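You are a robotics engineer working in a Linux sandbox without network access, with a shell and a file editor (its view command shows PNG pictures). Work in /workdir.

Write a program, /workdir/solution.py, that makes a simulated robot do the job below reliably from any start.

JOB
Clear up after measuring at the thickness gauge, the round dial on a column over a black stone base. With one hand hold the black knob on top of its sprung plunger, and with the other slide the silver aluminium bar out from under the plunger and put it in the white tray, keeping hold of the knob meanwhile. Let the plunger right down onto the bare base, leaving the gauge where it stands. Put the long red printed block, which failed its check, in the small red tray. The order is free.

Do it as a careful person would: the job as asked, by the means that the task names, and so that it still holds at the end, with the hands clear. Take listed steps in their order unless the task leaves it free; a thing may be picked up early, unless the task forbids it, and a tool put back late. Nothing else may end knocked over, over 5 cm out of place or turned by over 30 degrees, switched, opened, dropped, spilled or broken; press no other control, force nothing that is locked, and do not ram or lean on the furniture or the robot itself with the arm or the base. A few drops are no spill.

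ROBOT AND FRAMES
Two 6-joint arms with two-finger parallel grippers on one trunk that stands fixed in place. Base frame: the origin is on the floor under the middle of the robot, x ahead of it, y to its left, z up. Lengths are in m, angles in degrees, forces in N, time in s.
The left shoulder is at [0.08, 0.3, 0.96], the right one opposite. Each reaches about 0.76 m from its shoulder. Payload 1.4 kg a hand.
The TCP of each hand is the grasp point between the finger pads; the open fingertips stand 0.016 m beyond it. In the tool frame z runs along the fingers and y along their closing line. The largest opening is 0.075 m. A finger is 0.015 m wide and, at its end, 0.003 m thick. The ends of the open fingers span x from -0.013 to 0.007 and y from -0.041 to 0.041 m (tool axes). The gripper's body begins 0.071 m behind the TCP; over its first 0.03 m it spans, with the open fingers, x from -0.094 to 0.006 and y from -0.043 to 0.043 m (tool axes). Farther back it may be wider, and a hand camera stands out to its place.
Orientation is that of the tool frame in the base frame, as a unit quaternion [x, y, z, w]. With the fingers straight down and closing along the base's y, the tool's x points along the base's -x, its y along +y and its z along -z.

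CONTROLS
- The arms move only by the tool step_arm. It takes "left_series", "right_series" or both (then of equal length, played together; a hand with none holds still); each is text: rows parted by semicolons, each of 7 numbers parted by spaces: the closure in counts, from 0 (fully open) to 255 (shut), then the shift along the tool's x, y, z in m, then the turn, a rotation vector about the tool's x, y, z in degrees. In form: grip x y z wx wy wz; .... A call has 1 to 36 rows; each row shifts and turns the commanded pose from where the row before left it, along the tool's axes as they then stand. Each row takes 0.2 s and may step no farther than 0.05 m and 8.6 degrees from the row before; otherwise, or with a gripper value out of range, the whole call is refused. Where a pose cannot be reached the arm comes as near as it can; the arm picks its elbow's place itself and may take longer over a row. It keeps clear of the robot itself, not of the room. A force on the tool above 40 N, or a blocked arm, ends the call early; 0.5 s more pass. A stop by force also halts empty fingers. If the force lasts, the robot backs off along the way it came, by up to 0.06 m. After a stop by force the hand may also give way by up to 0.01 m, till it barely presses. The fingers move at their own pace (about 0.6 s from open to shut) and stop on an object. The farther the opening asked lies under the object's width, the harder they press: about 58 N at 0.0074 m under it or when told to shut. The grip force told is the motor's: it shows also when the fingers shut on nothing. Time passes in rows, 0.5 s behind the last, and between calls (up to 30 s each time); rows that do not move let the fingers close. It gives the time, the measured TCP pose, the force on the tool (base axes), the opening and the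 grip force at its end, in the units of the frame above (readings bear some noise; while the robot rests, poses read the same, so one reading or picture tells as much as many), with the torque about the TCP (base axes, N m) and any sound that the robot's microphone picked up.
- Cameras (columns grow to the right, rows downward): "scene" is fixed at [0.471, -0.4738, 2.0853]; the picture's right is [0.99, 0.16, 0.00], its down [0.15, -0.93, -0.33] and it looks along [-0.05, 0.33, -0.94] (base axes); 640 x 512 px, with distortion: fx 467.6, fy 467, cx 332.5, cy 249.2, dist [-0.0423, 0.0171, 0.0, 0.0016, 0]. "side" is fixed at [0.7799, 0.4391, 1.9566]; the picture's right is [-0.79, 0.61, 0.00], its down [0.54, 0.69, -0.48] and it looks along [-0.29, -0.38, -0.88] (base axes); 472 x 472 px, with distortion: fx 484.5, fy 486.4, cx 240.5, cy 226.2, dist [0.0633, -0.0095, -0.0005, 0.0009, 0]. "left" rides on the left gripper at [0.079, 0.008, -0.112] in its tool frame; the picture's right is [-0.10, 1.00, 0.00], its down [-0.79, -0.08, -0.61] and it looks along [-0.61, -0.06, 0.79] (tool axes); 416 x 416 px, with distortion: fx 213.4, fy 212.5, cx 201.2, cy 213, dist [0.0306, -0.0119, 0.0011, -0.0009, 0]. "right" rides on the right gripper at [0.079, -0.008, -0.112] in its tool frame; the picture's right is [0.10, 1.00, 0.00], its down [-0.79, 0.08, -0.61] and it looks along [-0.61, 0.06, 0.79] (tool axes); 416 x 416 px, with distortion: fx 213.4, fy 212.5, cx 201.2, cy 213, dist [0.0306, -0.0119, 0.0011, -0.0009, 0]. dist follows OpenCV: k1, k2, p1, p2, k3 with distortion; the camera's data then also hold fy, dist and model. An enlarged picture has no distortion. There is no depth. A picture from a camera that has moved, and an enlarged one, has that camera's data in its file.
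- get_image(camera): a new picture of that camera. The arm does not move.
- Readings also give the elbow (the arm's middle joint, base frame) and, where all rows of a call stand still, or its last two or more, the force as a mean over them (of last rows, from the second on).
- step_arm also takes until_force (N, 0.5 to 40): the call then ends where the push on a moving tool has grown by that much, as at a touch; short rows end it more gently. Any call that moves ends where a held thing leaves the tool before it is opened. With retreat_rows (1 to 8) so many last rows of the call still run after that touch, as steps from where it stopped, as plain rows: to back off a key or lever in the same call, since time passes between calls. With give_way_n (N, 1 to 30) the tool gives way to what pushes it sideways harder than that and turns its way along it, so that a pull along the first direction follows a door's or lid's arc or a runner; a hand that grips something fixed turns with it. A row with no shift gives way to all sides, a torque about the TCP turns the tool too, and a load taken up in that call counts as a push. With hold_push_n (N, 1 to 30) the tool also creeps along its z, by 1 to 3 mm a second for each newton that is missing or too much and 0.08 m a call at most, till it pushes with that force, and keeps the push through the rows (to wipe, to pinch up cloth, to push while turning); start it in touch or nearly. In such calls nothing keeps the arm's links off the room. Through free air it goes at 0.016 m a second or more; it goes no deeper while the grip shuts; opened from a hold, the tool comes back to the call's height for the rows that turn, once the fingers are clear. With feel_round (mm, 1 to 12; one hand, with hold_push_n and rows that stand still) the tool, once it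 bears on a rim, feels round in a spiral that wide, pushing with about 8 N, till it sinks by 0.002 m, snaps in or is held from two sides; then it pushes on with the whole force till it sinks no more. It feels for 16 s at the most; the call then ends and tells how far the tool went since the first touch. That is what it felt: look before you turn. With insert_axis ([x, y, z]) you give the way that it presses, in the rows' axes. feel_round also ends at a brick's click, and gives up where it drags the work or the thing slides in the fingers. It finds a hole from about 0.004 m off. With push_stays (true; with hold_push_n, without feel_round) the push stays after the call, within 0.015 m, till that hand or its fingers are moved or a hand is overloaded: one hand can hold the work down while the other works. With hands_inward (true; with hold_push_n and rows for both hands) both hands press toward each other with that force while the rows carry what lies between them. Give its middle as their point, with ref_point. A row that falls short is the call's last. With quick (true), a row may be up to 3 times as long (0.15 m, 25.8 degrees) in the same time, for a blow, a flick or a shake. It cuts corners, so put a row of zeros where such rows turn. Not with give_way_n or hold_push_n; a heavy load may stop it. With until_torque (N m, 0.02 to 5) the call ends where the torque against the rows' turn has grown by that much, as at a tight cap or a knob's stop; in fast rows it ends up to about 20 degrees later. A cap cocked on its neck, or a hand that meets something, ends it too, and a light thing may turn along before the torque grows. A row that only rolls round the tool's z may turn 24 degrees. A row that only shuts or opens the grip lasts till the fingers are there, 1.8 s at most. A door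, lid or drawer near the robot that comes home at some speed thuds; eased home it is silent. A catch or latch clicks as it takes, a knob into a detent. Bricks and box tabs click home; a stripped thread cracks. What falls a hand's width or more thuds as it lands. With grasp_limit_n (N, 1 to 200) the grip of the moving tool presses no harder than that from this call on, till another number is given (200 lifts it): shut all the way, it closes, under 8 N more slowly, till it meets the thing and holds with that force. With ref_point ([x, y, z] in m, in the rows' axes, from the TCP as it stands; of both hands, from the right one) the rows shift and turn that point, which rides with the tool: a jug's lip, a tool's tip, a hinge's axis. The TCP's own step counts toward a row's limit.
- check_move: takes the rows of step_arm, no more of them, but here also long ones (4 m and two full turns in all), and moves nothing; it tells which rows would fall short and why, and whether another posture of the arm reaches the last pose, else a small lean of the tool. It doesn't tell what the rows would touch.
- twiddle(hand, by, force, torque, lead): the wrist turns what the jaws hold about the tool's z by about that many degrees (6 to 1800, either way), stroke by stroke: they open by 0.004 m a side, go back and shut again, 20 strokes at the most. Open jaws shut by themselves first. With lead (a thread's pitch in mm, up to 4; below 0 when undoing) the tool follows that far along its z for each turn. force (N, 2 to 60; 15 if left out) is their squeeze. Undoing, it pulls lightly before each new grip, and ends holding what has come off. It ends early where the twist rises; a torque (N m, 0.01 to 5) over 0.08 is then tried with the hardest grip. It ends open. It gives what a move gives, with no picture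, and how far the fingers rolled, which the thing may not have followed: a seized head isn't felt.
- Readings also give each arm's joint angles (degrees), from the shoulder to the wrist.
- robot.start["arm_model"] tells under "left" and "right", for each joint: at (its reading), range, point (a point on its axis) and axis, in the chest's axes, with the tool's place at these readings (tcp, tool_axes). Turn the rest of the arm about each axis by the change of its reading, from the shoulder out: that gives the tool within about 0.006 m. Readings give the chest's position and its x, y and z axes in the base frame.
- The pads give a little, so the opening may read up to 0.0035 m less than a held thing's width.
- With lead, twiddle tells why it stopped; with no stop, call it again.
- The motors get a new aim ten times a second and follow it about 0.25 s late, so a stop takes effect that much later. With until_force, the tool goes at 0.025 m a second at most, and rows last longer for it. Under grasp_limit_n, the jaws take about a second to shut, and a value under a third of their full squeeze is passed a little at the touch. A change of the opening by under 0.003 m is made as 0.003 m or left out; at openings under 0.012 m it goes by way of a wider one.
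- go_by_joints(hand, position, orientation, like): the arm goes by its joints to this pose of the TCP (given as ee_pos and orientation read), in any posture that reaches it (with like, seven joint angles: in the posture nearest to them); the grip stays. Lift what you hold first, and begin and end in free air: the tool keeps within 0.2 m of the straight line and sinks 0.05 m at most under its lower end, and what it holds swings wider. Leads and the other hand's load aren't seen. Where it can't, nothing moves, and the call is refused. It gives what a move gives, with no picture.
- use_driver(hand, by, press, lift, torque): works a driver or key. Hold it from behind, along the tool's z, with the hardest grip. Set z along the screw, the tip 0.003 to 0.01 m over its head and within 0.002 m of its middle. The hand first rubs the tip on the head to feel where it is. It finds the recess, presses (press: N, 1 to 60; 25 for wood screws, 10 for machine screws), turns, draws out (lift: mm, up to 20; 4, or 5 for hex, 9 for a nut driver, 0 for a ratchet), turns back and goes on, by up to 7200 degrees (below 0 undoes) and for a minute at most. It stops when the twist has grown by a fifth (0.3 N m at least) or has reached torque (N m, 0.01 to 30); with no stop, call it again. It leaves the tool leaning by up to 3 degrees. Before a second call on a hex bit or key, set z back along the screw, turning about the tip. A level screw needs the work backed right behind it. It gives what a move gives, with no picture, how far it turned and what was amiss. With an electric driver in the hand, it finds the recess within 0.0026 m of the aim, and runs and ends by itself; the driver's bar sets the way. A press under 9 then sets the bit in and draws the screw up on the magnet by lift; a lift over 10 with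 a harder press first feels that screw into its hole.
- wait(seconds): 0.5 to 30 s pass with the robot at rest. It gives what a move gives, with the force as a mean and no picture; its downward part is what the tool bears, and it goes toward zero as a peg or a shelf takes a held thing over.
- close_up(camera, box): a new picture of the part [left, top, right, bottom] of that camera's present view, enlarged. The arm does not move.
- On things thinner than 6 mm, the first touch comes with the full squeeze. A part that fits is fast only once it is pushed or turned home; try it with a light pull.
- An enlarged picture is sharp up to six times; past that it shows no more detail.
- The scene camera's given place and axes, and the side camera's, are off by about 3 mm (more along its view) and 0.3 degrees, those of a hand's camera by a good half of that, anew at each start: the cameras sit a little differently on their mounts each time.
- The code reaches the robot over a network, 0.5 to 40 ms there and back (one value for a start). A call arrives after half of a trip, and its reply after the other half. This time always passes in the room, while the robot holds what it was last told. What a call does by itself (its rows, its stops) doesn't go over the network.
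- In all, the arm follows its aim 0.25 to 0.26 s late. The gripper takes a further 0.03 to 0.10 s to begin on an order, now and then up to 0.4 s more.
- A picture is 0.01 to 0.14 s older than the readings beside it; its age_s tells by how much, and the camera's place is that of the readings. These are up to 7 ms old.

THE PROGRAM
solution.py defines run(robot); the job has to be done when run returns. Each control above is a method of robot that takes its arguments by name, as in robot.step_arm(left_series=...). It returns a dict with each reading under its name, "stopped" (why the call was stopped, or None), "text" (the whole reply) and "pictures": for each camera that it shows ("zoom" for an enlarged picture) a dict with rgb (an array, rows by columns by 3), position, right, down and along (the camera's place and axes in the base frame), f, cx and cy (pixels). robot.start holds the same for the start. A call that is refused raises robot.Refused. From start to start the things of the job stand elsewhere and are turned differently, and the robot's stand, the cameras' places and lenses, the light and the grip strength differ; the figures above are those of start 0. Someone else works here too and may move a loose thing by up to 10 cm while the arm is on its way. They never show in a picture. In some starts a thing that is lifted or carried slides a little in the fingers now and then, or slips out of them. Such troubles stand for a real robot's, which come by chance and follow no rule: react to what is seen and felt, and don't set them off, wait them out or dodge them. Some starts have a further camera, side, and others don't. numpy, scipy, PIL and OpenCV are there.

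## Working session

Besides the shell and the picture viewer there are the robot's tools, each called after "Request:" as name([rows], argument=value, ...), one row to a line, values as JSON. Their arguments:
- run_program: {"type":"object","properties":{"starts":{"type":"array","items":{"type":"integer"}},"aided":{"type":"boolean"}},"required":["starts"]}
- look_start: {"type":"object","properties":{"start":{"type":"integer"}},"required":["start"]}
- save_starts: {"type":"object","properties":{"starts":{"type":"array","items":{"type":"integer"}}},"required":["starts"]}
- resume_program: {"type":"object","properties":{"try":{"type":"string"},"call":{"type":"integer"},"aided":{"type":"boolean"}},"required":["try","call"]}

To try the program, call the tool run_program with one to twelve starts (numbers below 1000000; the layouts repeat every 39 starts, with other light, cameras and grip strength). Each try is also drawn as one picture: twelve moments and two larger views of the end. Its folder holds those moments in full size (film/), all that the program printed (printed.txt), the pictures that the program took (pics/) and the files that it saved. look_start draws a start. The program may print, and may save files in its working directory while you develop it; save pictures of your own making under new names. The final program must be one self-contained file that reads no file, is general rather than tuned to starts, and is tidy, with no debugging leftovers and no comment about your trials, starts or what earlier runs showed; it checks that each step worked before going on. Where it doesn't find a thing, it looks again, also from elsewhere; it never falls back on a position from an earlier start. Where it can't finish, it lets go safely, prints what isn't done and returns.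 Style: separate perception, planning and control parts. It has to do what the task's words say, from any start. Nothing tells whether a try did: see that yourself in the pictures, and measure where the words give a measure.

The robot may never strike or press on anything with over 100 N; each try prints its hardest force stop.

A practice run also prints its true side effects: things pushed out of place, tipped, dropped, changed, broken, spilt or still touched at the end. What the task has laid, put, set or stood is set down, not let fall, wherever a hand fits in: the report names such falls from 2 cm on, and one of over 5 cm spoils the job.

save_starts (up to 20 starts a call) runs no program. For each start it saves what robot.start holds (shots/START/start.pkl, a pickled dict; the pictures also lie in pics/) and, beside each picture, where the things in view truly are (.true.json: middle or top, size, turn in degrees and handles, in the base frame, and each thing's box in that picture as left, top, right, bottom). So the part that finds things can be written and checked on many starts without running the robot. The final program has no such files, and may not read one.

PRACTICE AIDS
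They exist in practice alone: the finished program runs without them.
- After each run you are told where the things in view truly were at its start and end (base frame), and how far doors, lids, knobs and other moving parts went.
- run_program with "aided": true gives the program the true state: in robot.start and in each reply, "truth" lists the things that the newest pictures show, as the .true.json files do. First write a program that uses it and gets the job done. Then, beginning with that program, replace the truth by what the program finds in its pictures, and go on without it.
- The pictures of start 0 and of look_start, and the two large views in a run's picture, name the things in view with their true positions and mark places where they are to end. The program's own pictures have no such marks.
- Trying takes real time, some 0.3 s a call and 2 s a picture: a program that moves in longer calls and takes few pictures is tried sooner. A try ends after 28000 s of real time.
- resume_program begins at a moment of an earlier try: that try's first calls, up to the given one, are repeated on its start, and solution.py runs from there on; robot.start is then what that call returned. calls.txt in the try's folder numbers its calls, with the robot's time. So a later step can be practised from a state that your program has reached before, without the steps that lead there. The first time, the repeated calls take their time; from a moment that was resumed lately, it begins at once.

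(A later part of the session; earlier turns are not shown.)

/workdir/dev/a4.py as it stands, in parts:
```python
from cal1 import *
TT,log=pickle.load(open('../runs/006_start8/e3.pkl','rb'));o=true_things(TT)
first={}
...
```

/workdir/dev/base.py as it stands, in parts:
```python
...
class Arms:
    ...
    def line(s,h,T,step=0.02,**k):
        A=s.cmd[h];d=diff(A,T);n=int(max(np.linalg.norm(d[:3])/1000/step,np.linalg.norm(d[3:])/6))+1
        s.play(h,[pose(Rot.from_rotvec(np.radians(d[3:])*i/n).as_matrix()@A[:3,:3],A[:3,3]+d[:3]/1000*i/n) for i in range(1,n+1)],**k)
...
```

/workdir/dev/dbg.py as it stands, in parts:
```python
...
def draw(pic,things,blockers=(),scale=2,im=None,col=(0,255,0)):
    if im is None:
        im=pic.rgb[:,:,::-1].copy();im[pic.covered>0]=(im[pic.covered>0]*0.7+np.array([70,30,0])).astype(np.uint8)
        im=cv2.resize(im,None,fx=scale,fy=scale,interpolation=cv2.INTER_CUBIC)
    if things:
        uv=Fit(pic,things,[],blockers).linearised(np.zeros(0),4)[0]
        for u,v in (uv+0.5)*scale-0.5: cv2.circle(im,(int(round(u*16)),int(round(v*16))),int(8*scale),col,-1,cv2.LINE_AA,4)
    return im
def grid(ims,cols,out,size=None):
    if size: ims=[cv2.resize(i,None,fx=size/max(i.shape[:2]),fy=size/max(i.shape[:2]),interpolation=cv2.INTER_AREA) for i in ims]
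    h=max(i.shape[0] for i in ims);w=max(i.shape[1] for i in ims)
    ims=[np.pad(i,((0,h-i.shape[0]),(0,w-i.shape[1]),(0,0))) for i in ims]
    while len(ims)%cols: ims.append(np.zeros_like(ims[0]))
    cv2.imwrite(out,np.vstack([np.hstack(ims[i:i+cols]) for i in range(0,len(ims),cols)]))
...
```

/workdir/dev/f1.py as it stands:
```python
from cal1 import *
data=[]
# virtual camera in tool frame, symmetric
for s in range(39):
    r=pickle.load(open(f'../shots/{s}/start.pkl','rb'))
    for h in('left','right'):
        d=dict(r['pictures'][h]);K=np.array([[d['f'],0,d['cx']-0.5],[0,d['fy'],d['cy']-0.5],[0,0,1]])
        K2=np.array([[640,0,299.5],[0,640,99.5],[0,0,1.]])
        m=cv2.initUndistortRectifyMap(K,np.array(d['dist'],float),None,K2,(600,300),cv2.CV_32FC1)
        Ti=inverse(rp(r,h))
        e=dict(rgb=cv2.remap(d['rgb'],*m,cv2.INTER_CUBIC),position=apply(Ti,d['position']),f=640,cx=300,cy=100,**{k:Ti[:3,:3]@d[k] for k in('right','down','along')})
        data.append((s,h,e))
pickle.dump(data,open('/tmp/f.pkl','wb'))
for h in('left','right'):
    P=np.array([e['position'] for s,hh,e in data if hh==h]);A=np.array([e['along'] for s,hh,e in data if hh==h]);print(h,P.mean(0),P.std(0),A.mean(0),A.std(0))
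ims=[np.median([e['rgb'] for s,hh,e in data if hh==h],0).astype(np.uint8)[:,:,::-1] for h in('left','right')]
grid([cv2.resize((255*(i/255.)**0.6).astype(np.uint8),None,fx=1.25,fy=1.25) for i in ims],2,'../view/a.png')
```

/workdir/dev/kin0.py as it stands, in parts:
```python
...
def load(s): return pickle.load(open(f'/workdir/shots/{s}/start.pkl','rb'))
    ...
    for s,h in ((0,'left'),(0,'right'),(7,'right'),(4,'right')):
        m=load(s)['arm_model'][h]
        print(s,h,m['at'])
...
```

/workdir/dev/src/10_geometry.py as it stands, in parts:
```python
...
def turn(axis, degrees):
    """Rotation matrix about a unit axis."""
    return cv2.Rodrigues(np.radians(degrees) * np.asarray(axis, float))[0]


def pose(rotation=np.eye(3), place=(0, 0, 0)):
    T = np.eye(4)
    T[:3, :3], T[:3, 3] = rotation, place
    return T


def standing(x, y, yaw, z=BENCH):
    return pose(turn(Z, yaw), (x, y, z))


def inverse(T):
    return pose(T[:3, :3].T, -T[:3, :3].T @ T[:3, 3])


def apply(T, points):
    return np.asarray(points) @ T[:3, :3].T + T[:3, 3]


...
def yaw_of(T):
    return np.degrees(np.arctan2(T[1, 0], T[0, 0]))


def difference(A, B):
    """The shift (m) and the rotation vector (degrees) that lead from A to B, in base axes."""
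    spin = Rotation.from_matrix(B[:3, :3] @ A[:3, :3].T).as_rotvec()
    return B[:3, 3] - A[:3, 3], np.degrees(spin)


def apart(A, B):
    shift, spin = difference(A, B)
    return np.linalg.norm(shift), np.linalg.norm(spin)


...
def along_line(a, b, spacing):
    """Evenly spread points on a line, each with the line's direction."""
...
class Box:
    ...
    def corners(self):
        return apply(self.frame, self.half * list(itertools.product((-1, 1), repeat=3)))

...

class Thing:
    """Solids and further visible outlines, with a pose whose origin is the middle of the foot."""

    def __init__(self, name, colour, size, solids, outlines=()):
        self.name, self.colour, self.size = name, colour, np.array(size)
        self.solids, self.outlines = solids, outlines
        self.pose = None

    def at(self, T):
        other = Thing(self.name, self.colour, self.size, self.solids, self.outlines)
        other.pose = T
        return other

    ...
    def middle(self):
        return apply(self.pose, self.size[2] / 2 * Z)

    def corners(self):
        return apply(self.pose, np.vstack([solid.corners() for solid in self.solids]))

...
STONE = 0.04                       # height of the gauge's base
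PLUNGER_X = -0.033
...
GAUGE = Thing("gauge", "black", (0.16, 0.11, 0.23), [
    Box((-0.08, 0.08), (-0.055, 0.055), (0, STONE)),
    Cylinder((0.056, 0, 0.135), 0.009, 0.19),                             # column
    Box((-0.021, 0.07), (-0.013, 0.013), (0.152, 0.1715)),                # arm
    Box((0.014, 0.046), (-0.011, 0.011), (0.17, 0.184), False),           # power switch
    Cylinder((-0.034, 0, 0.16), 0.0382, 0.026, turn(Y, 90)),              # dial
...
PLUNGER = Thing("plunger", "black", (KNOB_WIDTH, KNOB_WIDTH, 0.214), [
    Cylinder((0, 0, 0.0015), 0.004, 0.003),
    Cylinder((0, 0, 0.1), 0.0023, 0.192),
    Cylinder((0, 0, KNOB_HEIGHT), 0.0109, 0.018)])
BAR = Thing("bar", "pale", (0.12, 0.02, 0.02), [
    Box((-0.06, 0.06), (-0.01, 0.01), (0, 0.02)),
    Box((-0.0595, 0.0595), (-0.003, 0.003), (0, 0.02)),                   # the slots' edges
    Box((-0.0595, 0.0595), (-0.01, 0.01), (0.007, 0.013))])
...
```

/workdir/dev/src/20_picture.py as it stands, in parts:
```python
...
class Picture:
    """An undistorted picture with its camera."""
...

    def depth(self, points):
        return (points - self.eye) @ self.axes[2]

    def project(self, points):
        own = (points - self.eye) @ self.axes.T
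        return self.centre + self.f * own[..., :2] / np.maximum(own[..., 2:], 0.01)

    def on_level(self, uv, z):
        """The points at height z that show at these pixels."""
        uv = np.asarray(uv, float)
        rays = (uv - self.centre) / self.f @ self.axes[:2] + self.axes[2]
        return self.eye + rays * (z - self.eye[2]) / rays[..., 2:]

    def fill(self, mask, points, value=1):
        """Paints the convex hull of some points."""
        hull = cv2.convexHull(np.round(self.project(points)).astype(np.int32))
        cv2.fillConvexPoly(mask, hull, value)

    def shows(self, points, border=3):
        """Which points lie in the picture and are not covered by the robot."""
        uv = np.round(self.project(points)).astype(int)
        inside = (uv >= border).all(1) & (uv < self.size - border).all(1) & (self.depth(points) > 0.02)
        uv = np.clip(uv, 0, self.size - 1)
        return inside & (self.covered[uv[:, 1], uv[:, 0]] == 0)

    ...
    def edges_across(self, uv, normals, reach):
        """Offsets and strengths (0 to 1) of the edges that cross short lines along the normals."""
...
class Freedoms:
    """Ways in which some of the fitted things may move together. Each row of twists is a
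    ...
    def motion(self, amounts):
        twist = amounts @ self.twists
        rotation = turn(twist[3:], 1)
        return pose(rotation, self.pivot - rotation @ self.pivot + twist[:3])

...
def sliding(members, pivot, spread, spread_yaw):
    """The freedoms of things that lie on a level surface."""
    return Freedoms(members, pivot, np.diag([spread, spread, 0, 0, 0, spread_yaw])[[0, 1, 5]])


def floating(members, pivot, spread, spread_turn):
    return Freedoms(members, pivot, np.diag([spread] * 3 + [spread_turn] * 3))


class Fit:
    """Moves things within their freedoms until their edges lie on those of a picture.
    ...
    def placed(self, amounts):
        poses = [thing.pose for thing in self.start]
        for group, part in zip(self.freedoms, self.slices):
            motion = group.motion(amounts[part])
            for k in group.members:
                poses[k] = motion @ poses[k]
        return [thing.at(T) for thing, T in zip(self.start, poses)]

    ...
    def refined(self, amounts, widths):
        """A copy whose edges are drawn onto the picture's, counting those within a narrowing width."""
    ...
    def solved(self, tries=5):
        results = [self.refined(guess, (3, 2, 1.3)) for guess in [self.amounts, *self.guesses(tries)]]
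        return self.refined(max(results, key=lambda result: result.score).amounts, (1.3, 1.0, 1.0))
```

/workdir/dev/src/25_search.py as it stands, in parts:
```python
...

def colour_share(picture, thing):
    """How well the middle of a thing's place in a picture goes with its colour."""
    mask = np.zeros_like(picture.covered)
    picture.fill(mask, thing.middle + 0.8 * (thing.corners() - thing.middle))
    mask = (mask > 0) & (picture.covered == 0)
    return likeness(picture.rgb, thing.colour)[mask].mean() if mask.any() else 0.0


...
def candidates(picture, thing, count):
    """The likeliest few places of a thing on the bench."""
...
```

View /workdir/view/a.png

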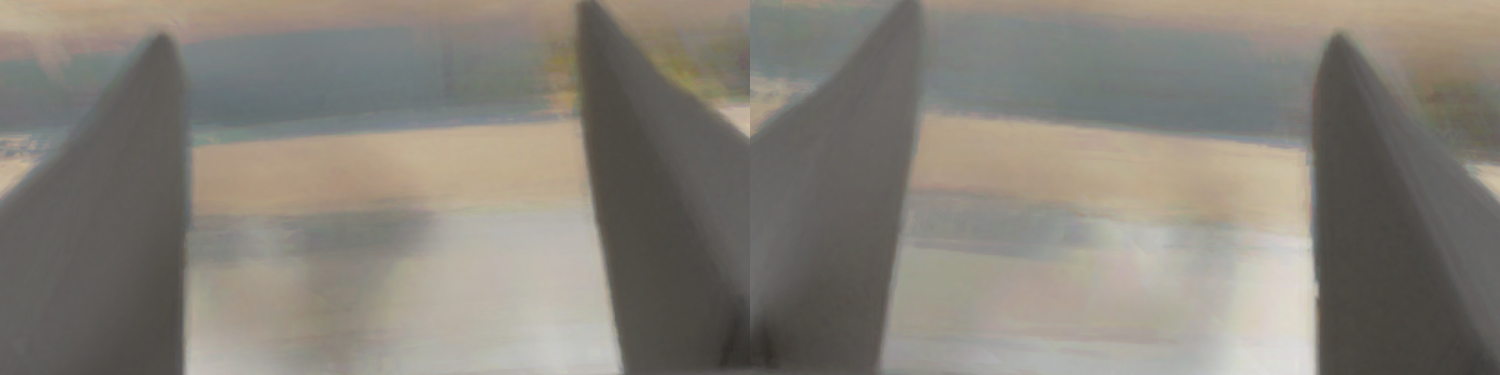

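```bash
cd /workdir/dev; export OMP_NUM_THREADS=1 OPENBLAS_NUM_THREADS=1
sed -i 's/\[0,640,99.5\]/[0,640,159.5]/; s/cy=100/cy=160/' f1.py; python f1.py >/dev/null
cat > f2.py <<'E'
from cal1 import *
data=pickle.load(open('/tmp/f.pkl','rb'))
L=np.median([e['rgb'] if hh=='left' else e['rgb'][:,::-1] for s,hh,e in data],0).astype(np.uint8)
e=dict(data[0][2]);e['position']=np.array([0.079,0.0078,-0.1123]);e['rgb']=L
for k in('right','down','along'): e[k]=np.mean([d[k] for s,hh,d in data if hh=='left'],0)
pickle.dump(e,open('/tmp/fm.pkl','wb'))
im=cv2.resize((255*(L[:,:,::-1]/255.)**0.6).astype(np.uint8),None,fx=2,fy=2,interpolation=cv2.INTER_CUBIC)
for x in range(0,1200,100): cv2.line(im,(x,0),(x,600),(0,255,0),1) if 0 else cv2.circle(im,(x,5),2,(0,255,0),-1)
cv2.imwrite('../view/a.png',im)
E
python f2.py
```

```text
(no output)
```

View /workdir/view/a.png

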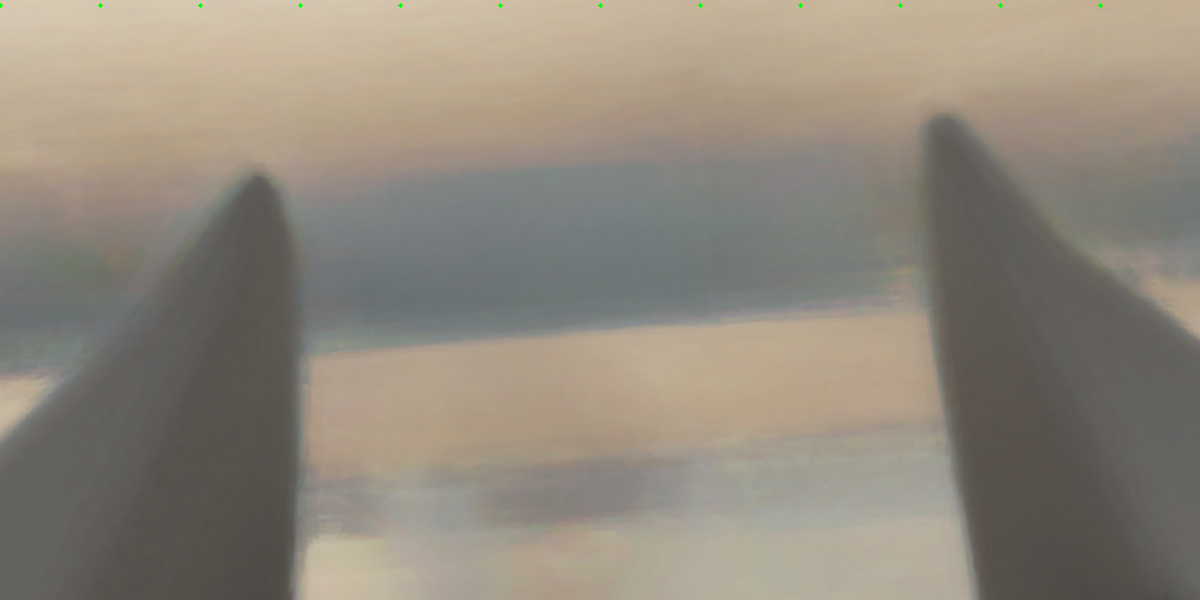

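```bash
cd /workdir/dev; export OMP_NUM_THREADS=1 OPENBLAS_NUM_THREADS=1
cat > f3.py <<'E'
from cal1 import *
e=pickle.load(open('/tmp/fm.pkl','rb'));p=Picture(e)
def onplane(uv,ax,val):
    ray=((np.array(uv)+.5)/2-.5-p.centre)/p.f@p.axes[:2]+p.axes[2];return p.eye+ray*(val-p.eye[ax])/ray[ax]
for sd,pts in((-1,[(268,176),(297,250),(302,340),(294,600)]),(1,[(932,116),(922,170),(933,320),(980,600)])):
    for uv in pts: print(sd,uv,np.round(1000*onplane(uv,1,sd*0.0375),1))
for sd,pts in((-1,[(250,176),(110,335),(0,442)]),(1,[(955,116),(1065,240),(1200,342)])):
    for uv in pts: print(sd,uv,np.round(1000*onplane(uv,0,0.002),1))
E
python f3.py
```

```text
-1 (268, 176) [  6.3 -37.5  13.8]
-1 (297, 250) [ -5.6 -37.5  16.1]
-1 (302, 340) [-13.8 -37.5   8.7]
-1 (294, 600) [-30.3 -37.5 -17.6]
1 (932, 116) [ 7.3 37.5 12.7]
1 (922, 170) [-1.4 37.5 15.7]
1 (933, 320) [-15.5  37.5   5.4]
1 (980, 600) [-30.8  37.5 -23.3]
-1 (250, 176) [  2.  -42.5  21.6]
-1 (110, 335) [  2.  -50.6  -8.5]
-1 (0, 442) [  2.  -56.5 -24. ]
1 (955, 116) [ 2.  42.3 21.5]
1 (1065, 240) [ 2.  47.5 -5.2]
1 (1200, 342) [  2.   54.5 -22.5]
```

```bash
cd /workdir/dev; export OMP_NUM_THREADS=1 OPENBLAS_NUM_THREADS=1
python - <<'E'
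s=open('src/10_geometry.py').read()
s=s.replace('''class Thing:
    """Solids''','''class Wire(Box):
    """A line through some points; it shows, but hides nothing."""

    def __init__(self, points):
        self.frame, self.points, self.drawn = pose(), points, True

    def hides(self, eye, points):
        return np.zeros(len(points), bool)

    def own_edges(self, eye, spacing):
        return np.vstack([along_line(a, b, spacing) for a, b in zip(self.points, self.points[1:])])


class Thing:
    """Solids''')
open('src/10_geometry.py','w').write(s)
E
cat > f4.py <<'E'
from cal1 import *
data=pickle.load(open('/tmp/f.pkl','rb'))
V=0.001*np.array([(2,55,-23),(2,48.5,-6),(5.5,40.5,16),(4.5,37.5,16),(-5,37.5,16),(-14,37.5,8),(-30,37.5,-19)])
V0=V.copy()
def model(V): return Thing('fingers','black',(0,0,0),[Wire(V),Wire(V*(1,-1,1))]).at(pose())
pics=[Picture(e) for s,h,e in data]
for p in pics: pass
for it in range(5):
    H=np.eye(V.size)/0.002**2;g=(V0-V).ravel()/0.002**2;res=[]
    for p in pics:
        fr=floating([0],p.eye,0.0013,0.12)
        F=Fit(p,[model(V)],[fr]).solved(2) if it in(0,4) else Fit(p,[model(V)],[fr]).refined(p.am,(1.5,1.2))
        p.am=F.amounts;res.append([F.score,*F.amounts])
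        M=F.things[0].pose
        if F.score<0.45: continue
        def pts(V): return np.vstack([apply(M,(a+np.outer(np.linspace(.12,.88,8),b-a))*(1,sd,1)) for sd in(1,-1) for a,b in zip(V,V[1:])])
        uv=p.project(pts(V));t=np.repeat(uv[7::8]-uv[::8],8,0);n=t[:,::-1]*(1,-1)/np.linalg.norm(t,axis=1)[:,None]
        off,st=p.edges_across(uv,n,7);near=st*np.exp(-.5*(off/2.5)**2);tot=near.sum(1);aim=(near*off).sum(1)/(tot+1e-9);w=tot/(tot+.3)*p.shows(pts(V))*0.1
        J=np.array([((p.project(pts(V+1e-4*np.eye(V.size)[k].reshape(V.shape)))-uv)*n).sum(1)/1e-4 for k in range(V.size)]).T
        H+=(J.T*w)@J;g+=(J.T*w)@aim
    res=np.array(res);good=res[:,0]>0.45
    print(it,'score',np.percentile(res[:,0],[0,5,20,50,90]),'mean',res[good,1:].mean(0),'std',res[good,1:].std(0))
    if it<4: V=V+np.linalg.solve(H,g).reshape(V.shape)
print(np.round(V*1000,1).tolist())
for h in('left','right'): print(h,res[[hh==h for s,hh,e in data]&good][:,1:].mean(0))
k=np.argsort(res[:,0])
grid([draw(pics[i],Fit(pics[i],[model(V)],[floating([0],pics[i].eye,0.0013,0.12)]).placed(pics[i].am),scale=1) for i in k[[0,1,2,30]]],2,'../view/a.png')
E
python f4.py
```

```text
0 score [0.2647 0.3817 0.4746 0.5215 0.5855] mean [-0.1023  0.0277 -1.0586  0.1728 -0.1886 -0.1647] std [1.1363 0.7687 1.1453 0.3218 0.215  0.2996]
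1 score [0.3204 0.5034 0.5959 0.6526 0.7453] mean [-0.1592  0.0123 -1.0226 -0.0504 -0.0949  0.0145] std [1.1358 0.7706 1.2119 0.3631 0.1893 0.3018]
2 score [0.3245 0.5497 0.6349 0.7115 0.7959] mean [-0.1774  0.001  -0.9015 -0.082  -0.0965  0.0217] std [1.1314 0.7783 1.2369 0.3288 0.1812 0.2898]
3 score [0.323  0.564  0.6424 0.7191 0.8075] mean [-0.1852 -0.002  -0.7904 -0.0891 -0.113   0.0211] std [1.1292 0.7783 1.2392 0.3128 0.1822 0.2749]
4 score [0.4683 0.5507 0.6127 0.6911 0.7847] mean [-0.1447 -0.038  -0.7468 -0.0942 -0.1013  0.0199] std [1.2599 0.7873 1.4292 0.3422 0.2085 0.2997]
[[5.1, 52.0, -24.6], [5.8, 45.0, -9.5], [5.9, 40.1, 16.8], [5.5, 37.7, 16.6], [-4.8, 37.6, 16.6], [-15.7, 37.8, 5.4], [-32.5, 38.4, -17.1]]
left [-0.2542 -0.1119 -0.6718 -0.1782 -0.0837  0.0788]
right [-0.0352  0.0359 -0.8217 -0.0103 -0.1188 -0.039 ]
```

View /workdir/view/a.png

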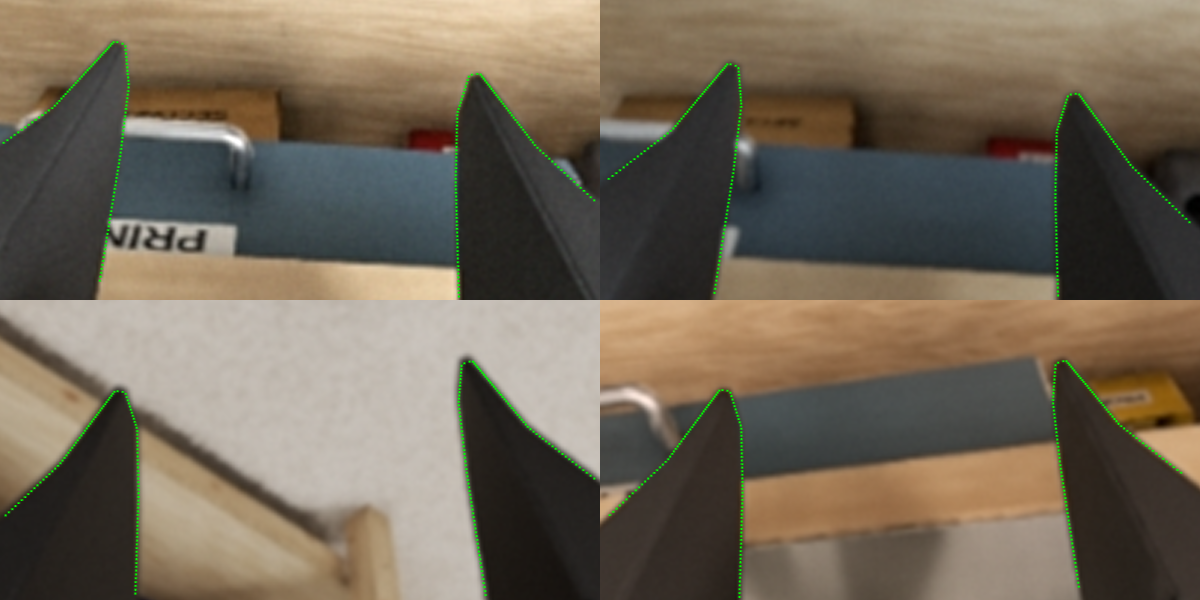

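```bash
cd /workdir/dev; export OMP_NUM_THREADS=1 OPENBLAS_NUM_THREADS=1
python - <<'E'
import pickle,numpy as np
TT,log=pickle.load(open('../runs/006_start8/e3.pkl','rb'))
r=log[3]['r']
for k,v in r.items():
    if k!='arm_model': print(k,repr(v)[:900])
print({k:v for k,v in log[3]['pic'].items() if k!='rgb'})
for s in range(39):
    r=pickle.load(open(f'../shots/{s}/start.pkl','rb'))
    if s<1: print(r.keys())
    print(r['chest position'],r['pictures']['scene']['rgb'].shape[:2],r['pictures']['side']['rgb'].shape[:2],r['pictures']['left']['rgb'].shape[:2],end=' ') if s%8==0 else 0
E
```

```text
stopped None
text "t: 9.8\nleft_ee_pos: [0.3422, 0.3008, 1.0218]\nleft_orientation: [-0.001, 0.967, 0.002, 0.253]\nleft_contact_force: [1.2, -0.3, 1.3]\nleft_moment: [0.0, 0.05, -0.05]\nleft_grip_width: 0.0751\nleft_grip_force: 0.0\nleft_joint angles: [0.0, -14.5, 0.0, 109.8, 55.5, 90.2, 0.0]\nleft_elbow: [0.014, 0.3, 1.2161]\nright_ee_pos: [0.4185, -0.0211, 1.0815]\nright_orientation: [-0.29, 0.867, 0.129, 0.384]\nright_contact_force: [-3.6, -3.3, -2.4]\nright_moment: [0.01, 0.01, 0.06]\nright_grip_width: 0.0751\nright_grip_force: 0.0\nright_joint angles: [38.1, 8.6, 0.0, 82.7, 40.9, 90.7, 0.7]\nright_elbow: [0.107, -0.2629, 1.2211]\nright joints allow a turn about the tool's z of: [120.0, -120.0]\nchest position: [-0.0001, 0.0, 0.96]\nchest axes: [[1.0, 0.0, 0.0], [0.0, 1.0, 0.0], [0.0, 0.0, 1.0]]"
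t 9.8
left_ee_pos [0.3422, 0.3008, 1.0218]
left_orientation [-0.001, 0.967, 0.002, 0.253]
left_contact_force [1.2, -0.3, 1.3]
left_moment [0.0, 0.05, -0.05]
left_grip_width 0.0751
left_grip_force 0.0
left_joint angles [0.0, -14.5, 0.0, 109.8, 55.5, 90.2, 0.0]
left_elbow [0.014, 0.3, 1.2161]
right_ee_pos [0.4185, -0.0211, 1.0815]
right_orientation [-0.29, 0.867, 0.129, 0.384]
right_contact_force [-3.6, -3.3, -2.4]
right_moment [0.01, 0.01, 0.06]
right_grip_width 0.0751
right_grip_force 0.0
right_joint angles [38.1, 8.6, 0.0, 82.7, 40.9, 90.7, 0.7]
right_elbow [0.107, -0.2629, 1.2211]
right joints allow a turn about the tool's z of [120.0, -120.0]
chest position [-0.0001, 0.0, 0.96]
chest axes [[1.0, 0.0, 0.0], [0.0, 1.0, 0.0], [0.0, 0.0, 1.0]]
{'position': array([ 0.3148, -0.1099,  1.0984]), 'right': array([-0.6517,  0.7553, -0.0702]), 'down': array([0.0133, 0.1039, 0.9945]), 'along': array([ 0.7584,  0.6472, -0.0777]), 'f': 331.4, 'cx': 201.7, 'cy': 327.3, 'age_s': 0.029}
dict_keys(['stopped', 'text', 't', 'left_ee_pos', 'left_orientation', 'left_contact_force', 'left_moment', 'left_grip_width', 'left_grip_force', 'left_joint angles', 'left_elbow', 'right_ee_pos', 'right_orientation', 'right_contact_force', 'right_moment', 'right_grip_width', 'right_grip_force', 'right_joint angles', 'right_elbow', 'chest position', 'chest axes', 'pictures', 'arm_model'])
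[0.0, -0.0001, 0.96] (512, 640) (472, 472) (416, 416) [-0.0001, 0.0, 0.96] (512, 640) (472, 472) (416, 416) [0.0001, -0.0, 0.96] (512, 640) (472, 472) (416, 416) [0.0001, -0.0001, 0.9599] (512, 640) (472, 472) (416, 416) [0.0, 0.0, 0.9599] (512, 640) (472, 472) (416, 416) 
```

```bash
cd /workdir/dev; export OMP_NUM_THREADS=1 OPENBLAS_NUM_THREADS=1
cat > src/15_arm.py <<'E'
# ======================================================================================
# Geometry: the arms
# ======================================================================================

JOINT_LOW = np.array([-148, -88, 15, -88, 2, -118.0])          # the elbow's: just short of straight
JOINT_HIGH = np.array([173, 118, 175, 88, 178, 118.0])
UPPER_ARM, FOREARM, WRIST = np.array([0, 0, 0.264]), np.array([0.245, 0, 0.06]), np.array([0.074, 0, 0])
SHOULDER_OFFSET = 0.02
WRIST_TO_TCP = np.array([0.044, 0, 0.1663])
LEVEL_TOOL = np.array([[0, 0, 1.0], [0, 1, 0], [-1, 0, 0]])    # fingers ahead, camera below
OPEN = 0.075
PAD = np.array([-0.002, 0, 0.008])                             # middle of the fingers' ends

# A finger's outline in the tool frame: x, z and its thickness there.
FINGER = 0.001 * np.array([(-9, 16, 3), (6, 16, 3), (7, 0, 5.5), (8, -10, 8), (9, -25, 15), (12, -42, 18),
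                           (10, -70, 20), (-40, -70, 20), (-90, -70, 12), (-88, -55, 10), (-64, -45, 9),
                           (-44, -31, 7), (-31, -18, 5), (-16, 6, 4)])
# The rest of the hand as spheres in the tool frame: x, y, z and radius.
PALM = 0.001 * np.array([(x, y, -82, 12) for x in (-83, -50, -17) for y in (-40, -14, 14, 40)]
                        + [(-44, 0, z, 32) for z in (-112, -138, -166)] + [(-86, 0, -105, 17)])
CAMERA_STALK = 0.001 * np.array([(x, 0, -123, 12) for x in (0, 20, 40, 60)]
                                + [(90, y, -123, 16) for y in (-9, 9)])
# The open fingers as a hand's camera sees them.
SILHOUETTE = 0.001 * np.array([(4.9, 52, -25.6), (5.6, 45, -10.5), (5.7, 40.1, 15.8), (5.3, 37.7, 15.6),
                               (-5, 37.6, 15.6), (-15.9, 37.8, 4.4), (-32.7, 38.4, -18.1)])
FINGERS = Thing("fingers", "black", (0, 0, 0), [Wire(SILHOUETTE * (1, side, 1)) for side in (-1, 1)])


def tool_rotation(heading, pitch, roll=0.0):
    """Fingers pointing along a compass heading, pitched down from the level, and rolled."""
    return turn(Z, heading) @ turn(Y, pitch) @ turn(X, roll) @ LEVEL_TOOL


def finger_points(outline, opening, side):
    """The inner and outer face of one finger in the tool frame."""
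    x, z, thickness = outline.T
    return np.vstack([np.stack([x, side * (opening / 2 + out * thickness), z], 1) for out in (0, 1)])


def as_spheres(points):
    return np.pad(points, ((0, 0), (0, 1)))


def hand_spheres(opening, spacing=0.009, padding=0.0):
    """The hand in the tool frame; the padding goes round all of it but the fingers."""
    rim = np.vstack([np.linspace(a, b, int(np.hypot(*(b - a)[:2]) / spacing) + 1, endpoint=False)
                     for a, b in zip(FINGER, np.roll(FINGER, -1, 0))])
    fingers = np.vstack([finger_points(rim, opening, side) for side in (-1, 1)])
    return np.vstack([as_spheres(fingers), np.vstack([PALM, CAMERA_STALK]) + (0, 0, 0, padding)])


def carried(T, spheres):
    return np.hstack([apply(T, spheres[:, :3]), spheres[:, 3:]])


class Arm:
    """Kinematics of one arm; joint angles are the six moving ones as read, in degrees. Its
    errors are the six joints' offsets, a shift of the whole arm and a turn of the tool."""

    def __init__(self, side, errors=np.zeros(12)):
        self.side, self.errors = side, errors
        self.mirror = -1 if side == "left" else 1
        self.root = np.array([0.06, -0.3 * self.mirror, 0.96]) + errors[6:9]
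        self.skew = turn(errors[9:], 1)

    def links(self, q):
        """Shoulder, elbow, the wrist's two joints, the wrist motor's axis, and the tool's pose."""
        q = q + self.errors[:6]
        R = turn(Z, self.mirror * q[0])
        shoulder = self.root + SHOULDER_OFFSET * R[:, 0]
        elbow = shoulder + R @ turn(Y, q[1]) @ UPPER_ARM
        bend = elbow + R @ turn(Y, q[1] + q[2] - 90) @ FOREARM
        R = R @ turn(Y, q[1] + q[2] + q[3] - 90)
        wrist = bend + R @ WRIST
        tool = R @ turn(Z, self.mirror * (90 - q[4])) @ turn(X, self.mirror * q[5]) @ LEVEL_TOOL
        return shoulder, elbow, bend, wrist, R[:, 2], pose(tool @ self.skew, wrist + tool @ WRIST_TO_TCP)

    def tool(self, q):
        return self.links(q)[-1]

    def joints(self, T):
        """The joint angles for a pose of the tool, or None where the arm is too short."""
        tool = T[:3, :3] @ self.skew.T
        wrist = T[:3, 3] - tool @ WRIST_TO_TCP - self.root
        heading = np.degrees(np.arctan2(wrist[1], wrist[0]))
        N = turn(Z, -heading) @ tool @ LEVEL_TOOL.T
        pitch, swing = np.arctan2(-N[2, 0], N[0, 0]), np.arcsin(np.clip(N[1, 0], -1, 1))
        out = np.hypot(*wrist[:2]) - SHOULDER_OFFSET - WRIST[0] * np.cos(pitch)
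        up = wrist[2] + WRIST[0] * np.sin(pitch)
        a, b = np.linalg.norm(UPPER_ARM), np.linalg.norm(FOREARM)
        cosine = (out * out + up * up - a * a - b * b) / (2 * a * b)
        if abs(cosine) > 1:
            return None
        fold = np.arccos(cosine)
        lean = np.arctan2(out, up) - np.arctan2(b * np.sin(fold), a + b * cosine)
        elbow = fold + np.arctan2(FOREARM[2], FOREARM[0])
        q = np.degrees([0, lean, elbow, pitch - lean - elbow + np.pi / 2, np.pi / 2 - self.mirror * swing,
                        self.mirror * np.arctan2(-N[1, 2], N[1, 1])])
        q[0] = self.mirror * heading
        return q - self.errors[:6]

    def nudged(self, q, goal, tolerances, steps):
        """Joint angles near q that bring the tool closer to a goal. The tolerances weigh its
        shift and turn in the goal's axes, the steps weigh the joints' changes."""
        def miss(angles):
            shift, spin = difference(self.tool(angles), goal)
            return np.concatenate([shift @ goal[:3, :3], spin @ goal[:3, :3]]) / tolerances

        now = miss(q)
        slopes = np.array([(now - miss(q + 0.1 * step)) / 0.1 for step in np.diag(steps)]).T
        return q + steps * np.linalg.solve(slopes.T @ slopes + np.eye(6), slopes.T @ now)

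    def heading_to(self, point):
        return np.degrees(np.arctan2(*(point - self.root)[1::-1]))

    def link_spheres(self, q):
        """Spheres round the arm from the shoulder to the wrist."""
        shoulder, elbow, bend, wrist, motor, _ = self.links(q)
        centres = np.vstack([np.linspace(shoulder, elbow, 6), np.linspace(elbow, bend, 7)[1:],
                             (bend + wrist) / 2, wrist + 0.056 * motor])
        return np.hstack([centres, np.array([[0.045] * 4 + [0.055] * 4 + [0.042] * 4 + [0.042, 0.04]]).T])

    def spheres(self, q, hand):
        """Spheres round the whole arm; hand holds those of the hand, in the tool frame."""
        return np.vstack([carried(self.tool(q), hand), self.link_spheres(q)])


def joint_room(q):
    """Degrees left to the nearest end of a joint's range."""
    return -np.inf if q is None else min((q - JOINT_LOW).min(), (JOINT_HIGH - q).min())


E
cat > src/30_eyes.py <<'E'
# ======================================================================================
# Perception: where the hands and the things truly are
# ======================================================================================

ERROR_SPREAD = np.array([1.0, 1.2, 1.2, 2.5, 2.5, 1.5] + [0.005] * 3 + [0.7] * 3)
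ERROR_DRIFT = np.array([0.4, 0.3, 0.3, 1.0, 1.0, 0.7] + [0.003] * 3 + [0.5] * 3)
SURE = 0.4                         # share of a thing's edges that a picture has to bear out


class Calibration:
    """A Kalman filter over the errors of one arm, which drift as its posture changes."""

    def __init__(self, side, q):
        self.arm, self.posture = Arm(side), q
        self.covariance = np.diag(ERROR_SPREAD ** 2)
        self.mount = None          # correction of the camera's place, in the tool frame

    def slopes(self, q):
        """How the tool shifts and turns with each error."""
        here = self.arm.tool(q)
        others = (Arm(self.arm.side, self.arm.errors + step) for step in np.diag(0.01 * ERROR_SPREAD))
        return np.array([np.concatenate(difference(here, arm.tool(q))) for arm in others]).T / (0.01 * ERROR_SPREAD)

    def doubt(self, q):
        """Six shifts and turns by which the tool may be off in this posture."""
        travelled = np.linalg.norm(q - self.posture)
        self.covariance = self.covariance + np.diag(ERROR_DRIFT ** 2) * min(0.06 + travelled / 60, 1.5)
        self.posture, slopes = q, self.slopes(q)
        return np.linalg.cholesky(slopes @ self.covariance @ slopes.T)

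    def learn(self, true_pose, doubt, remaining):
        """Takes in a measured pose of the tool, and the covariance that remains of the doubt."""
        gain = self.covariance @ self.slopes(self.posture).T @ np.linalg.inv(doubt @ doubt.T)
        for _ in range(4):
            miss = np.concatenate(difference(self.arm.tool(self.posture), true_pose))
            self.arm = Arm(self.arm.side, self.arm.errors + gain @ miss)
        self.covariance = self.covariance - gain @ doubt @ (np.eye(6) - remaining) @ (gain @ doubt).T


def gauge_with_parts(T):
    """The gauge as after measuring: the bar lies across the base, under the plunger."""
    return [GAUGE.at(T), PLUNGER.at(T @ standing(PLUNGER_X, 0, 0, STONE + BAR.size[2])),
            BAR.at(T @ standing(PLUNGER_X + 0.003, 0, 90, STONE))]


def own_freedoms(things, spread):
    """How things may lie other than thought; a gauge comes first, and takes its parts along."""
    groups = []
    for k, thing in enumerate(things):
        along, across = thing.pose[:3, 0], thing.pose[:3, 1]
        if thing.name == "plunger":
            groups.append(Freedoms([k], thing.middle, np.r_[spread * Z, 0, 0, 0]))
        elif k > 0 and things[0].name == "gauge":
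            groups.append(Freedoms([k], thing.middle, [np.r_[2 * spread * along, 0, 0, 0],
                                                       np.r_[spread / 2 * across, 0, 0, 0], np.r_[0, 0, 0, 2 * Z]]))
    return groups + [sliding(range(len(things)), things[0].middle, spread, 500 * spread)]


class Eyes:
    """Keeps the poses of the things, by name, and brings them up to date from pictures."""

    def __init__(self, rig):
        self.rig, self.things = rig, {}
        self.overhead = [camera for camera in ("scene", "side") if camera in rig.robot.start["pictures"]]

    def __getitem__(self, kind):
        return self.things[kind.name]

    def knows(self, kind):
        return kind.name in self.things

    def keep(self, *things):
        self.things.update({thing.name: thing for thing in things})

    def forget(self, kind):
        self.things.pop(kind.name, None)

    def others(self, *kinds):
        return [thing for name, thing in self.things.items() if name not in [kind.name for kind in kinds]]

    def placed(self, picture, camera):
        """Puts a hand's camera where it truly is, for a picture that has it where it is read."""
        hand = self.rig.hands.get(camera)
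        if hand:
            mount = pose() if hand.calibration.mount is None else hand.calibration.mount
            picture.move(hand.pose @ mount @ inverse(hand.read_pose))
        return picture

    def frame(self, camera, points, margin):
        """The part of a camera's view that holds the points, with a margin round them."""
        whole = Picture(self.rig.robot.start["pictures"][camera])
        if camera in self.rig.hands:
            hand = self.rig.hands[camera]
            whole.move(hand.read_pose @ inverse(hand.first_pose))
        if points is None:
            return [0, 0, *whole.size.tolist()]
        uv = self.placed(whole, camera).project(points)
        span = np.ptp(uv, axis=0) + 2 * margin * whole.f / max(np.median(whole.depth(points)), 0.1)
        size = whole.size * np.clip((span / whole.size).max(), 0.2, 1)
        corner = np.clip((uv.min(0) + uv.max(0) - size) / 2, 0, whole.size - size)
        return np.concatenate([corner, corner + size]).astype(int).tolist()

    def picture(self, camera, points=None, margin=0.0):
        """A close-up of some points, or the whole view, with what the robot covers in it marked."""
        reply = self.rig.robot.close_up(camera=camera, box=self.frame(camera, points, margin))
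        picture = self.placed(Picture(reply["pictures"]["zoom"]), camera)
        for side, hand in self.rig.hands.items():
            for finger in (-1, 1):
                points = apply(hand.pose, finger_points(FINGER, hand.opening, finger))
                if (picture.depth(points) > 0.02).all():
                    picture.fill(picture.covered, points)
            body = carried(hand.pose, PALM) if side == camera else hand.spheres() + (0, 0, 0, 0.008)
            for *centre, radius in body[picture.depth(body[:, :3]) > 0.04]:
                column, row = picture.project(np.array(centre)).astype(int).tolist()
                cv2.circle(picture.covered, (column, row), int(radius * picture.f / picture.depth(centre)), 1, -1)
        picture.covered = cv2.dilate(picture.covered, np.ones((7, 7), np.uint8))
        return picture

    def blockers(self, things):
        return self.others(*things) + [hand.held for hand in self.rig.hands.values() if hand.load]

    def examine(self, camera, things, spread):
        """Fits things in a close-up. Gives them, back on their level, and how sure that is."""
        picture = self.picture(camera, np.vstack([thing.corners() for thing in things]), 3 * spread + 0.01)
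        errors = (0.005, 2.0) if camera in self.rig.hands else (0.004, 0.15)
        freedoms = own_freedoms(things, spread) + [floating(range(len(things)), picture.eye, *errors)]
        fit = Fit(picture, things, freedoms, self.blockers(things)).solved()
        first = fit.things[0]
        place = picture.on_level(picture.project(first.middle), things[0].middle[2])
        levelled = standing(*place[:2], yaw_of(first.pose), things[0].pose[2, 3]) @ inverse(first.pose)
        sure = fit.support[0] * min(fit.seen[0] / 60, colour_share(picture, first) / 0.6, 1)
        return [thing.at(levelled @ thing.pose) for thing in fit.things], sure

    def search(self, kind, camera):
        """Looks for a thing all over the bench."""
        best, surest = None, SURE
        for guess in candidates(self.picture(camera), kind, 8):
            if any(apart(guess.pose, other.pose)[0] < 0.03 for other in self.others(kind)):
                continue
            things, sure = self.examine(camera, gauge_with_parts(guess.pose) if kind is GAUGE else [guess], 0.008)
            if sure > surest:
                best, surest = things, sure
            if surest > 0.55:
                break
        if best:
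            self.keep(*best)
        return bool(best)

    def find(self, kind, cameras=None):
        """Checks that a thing is where it was; else searches for it, with one camera after another."""
        for camera in cameras or self.overhead:
            if self.knows(kind):
                (thing,), sure = self.examine(camera, [self[kind]], 0.008)
                if sure > 0.55:
                    self.keep(thing)
                    return True
            if self.search(kind, camera):
                return True
        return False

    def measure_mount(self, hand):
        """Finds from the open fingers how the hand's camera sits."""
        fingers = FINGERS.at(hand.pose)
        picture = self.picture(hand.side, apply(hand.pose, np.vstack([wire.points for wire in FINGERS.solids])), 0.005)
        picture.covered[:] = 0
        fit = Fit(picture, [fingers], [floating([0], picture.eye, 0.0012, 0.12)]).solved()
        if fit.score > SURE:
            hand.calibration.mount = inverse(fit.things[0].pose) @ hand.pose

    def look(self, hand, *kinds, spread=0.002):
        """Measures with the hand's camera where the hand truly is beside the first of these
        things, how the things lie, and how its load sits. False if the first is not there."""
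        if hand.calibration.mount is None and hand.opening > OPEN - 0.001:
            self.measure_mount(hand)
        things, load = [self[kind] for kind in kinds], [hand.held] if hand.load else []
        here, doubt = hand.pose, hand.calibration.doubt(hand.joints)
        freedoms = own_freedoms(things, spread) + [Freedoms(range(len(things)), here[:3, 3], doubt.T)]
        if load:
            play = np.array([0.004, 0.0007, 0.004, 1.5, 5, 1.5])
            freedoms.insert(0, Freedoms([len(things)], apply(here, PAD), np.kron(np.eye(2), here[:3, :3].T) * play[:, None]))
        margin = 0.01 + 2 * np.linalg.norm(doubt[:3], axis=1).max()
        picture = self.picture(hand.side, np.vstack([thing.corners() for thing in things + load]), margin)
        fit = Fit(picture, things + load, freedoms, self.others(*kinds)).solved()
        if fit.seen[0] < 30 or fit.support[0] < SURE or colour_share(picture, fit.things[0], load) < 0.5:
            return False
        error = freedoms[-1].motion(fit.amounts[-6:])
        hand.calibration.learn(inverse(error) @ here, doubt, np.linalg.inv(fit.certainty)[-6:, -6:])
        self.keep(*(thing.at(inverse(error) @ thing.pose) for thing in fit.things[:len(things)]))
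        if load and fit.support[-1] > SURE:
            hand.load = hand.load.at(inverse(here) @ fit.things[-1].pose)
        return True


E
python - <<'E'
s=open('src/20_picture.py').read()
s=s.replace('''    def depth(self, points):''','''    def move(self, T):
        self.eye, self.axes = apply(T, self.eye), self.axes @ T[:3, :3].T

    def depth(self, points):''')
open('src/20_picture.py','w').write(s)
s=open('src/25_search.py').read()
s=s.replace('''def colour_share(picture, thing):''','''def colour_share(picture, thing, in_front=()):''')
s=s.replace('''    mask = (mask > 0) &''','''    for other in in_front:
        picture.fill(mask, other.corners(), 0)
    mask = (mask > 0) &''')
open('src/25_search.py','w').write(s)
E
```

```text
(no output)
```

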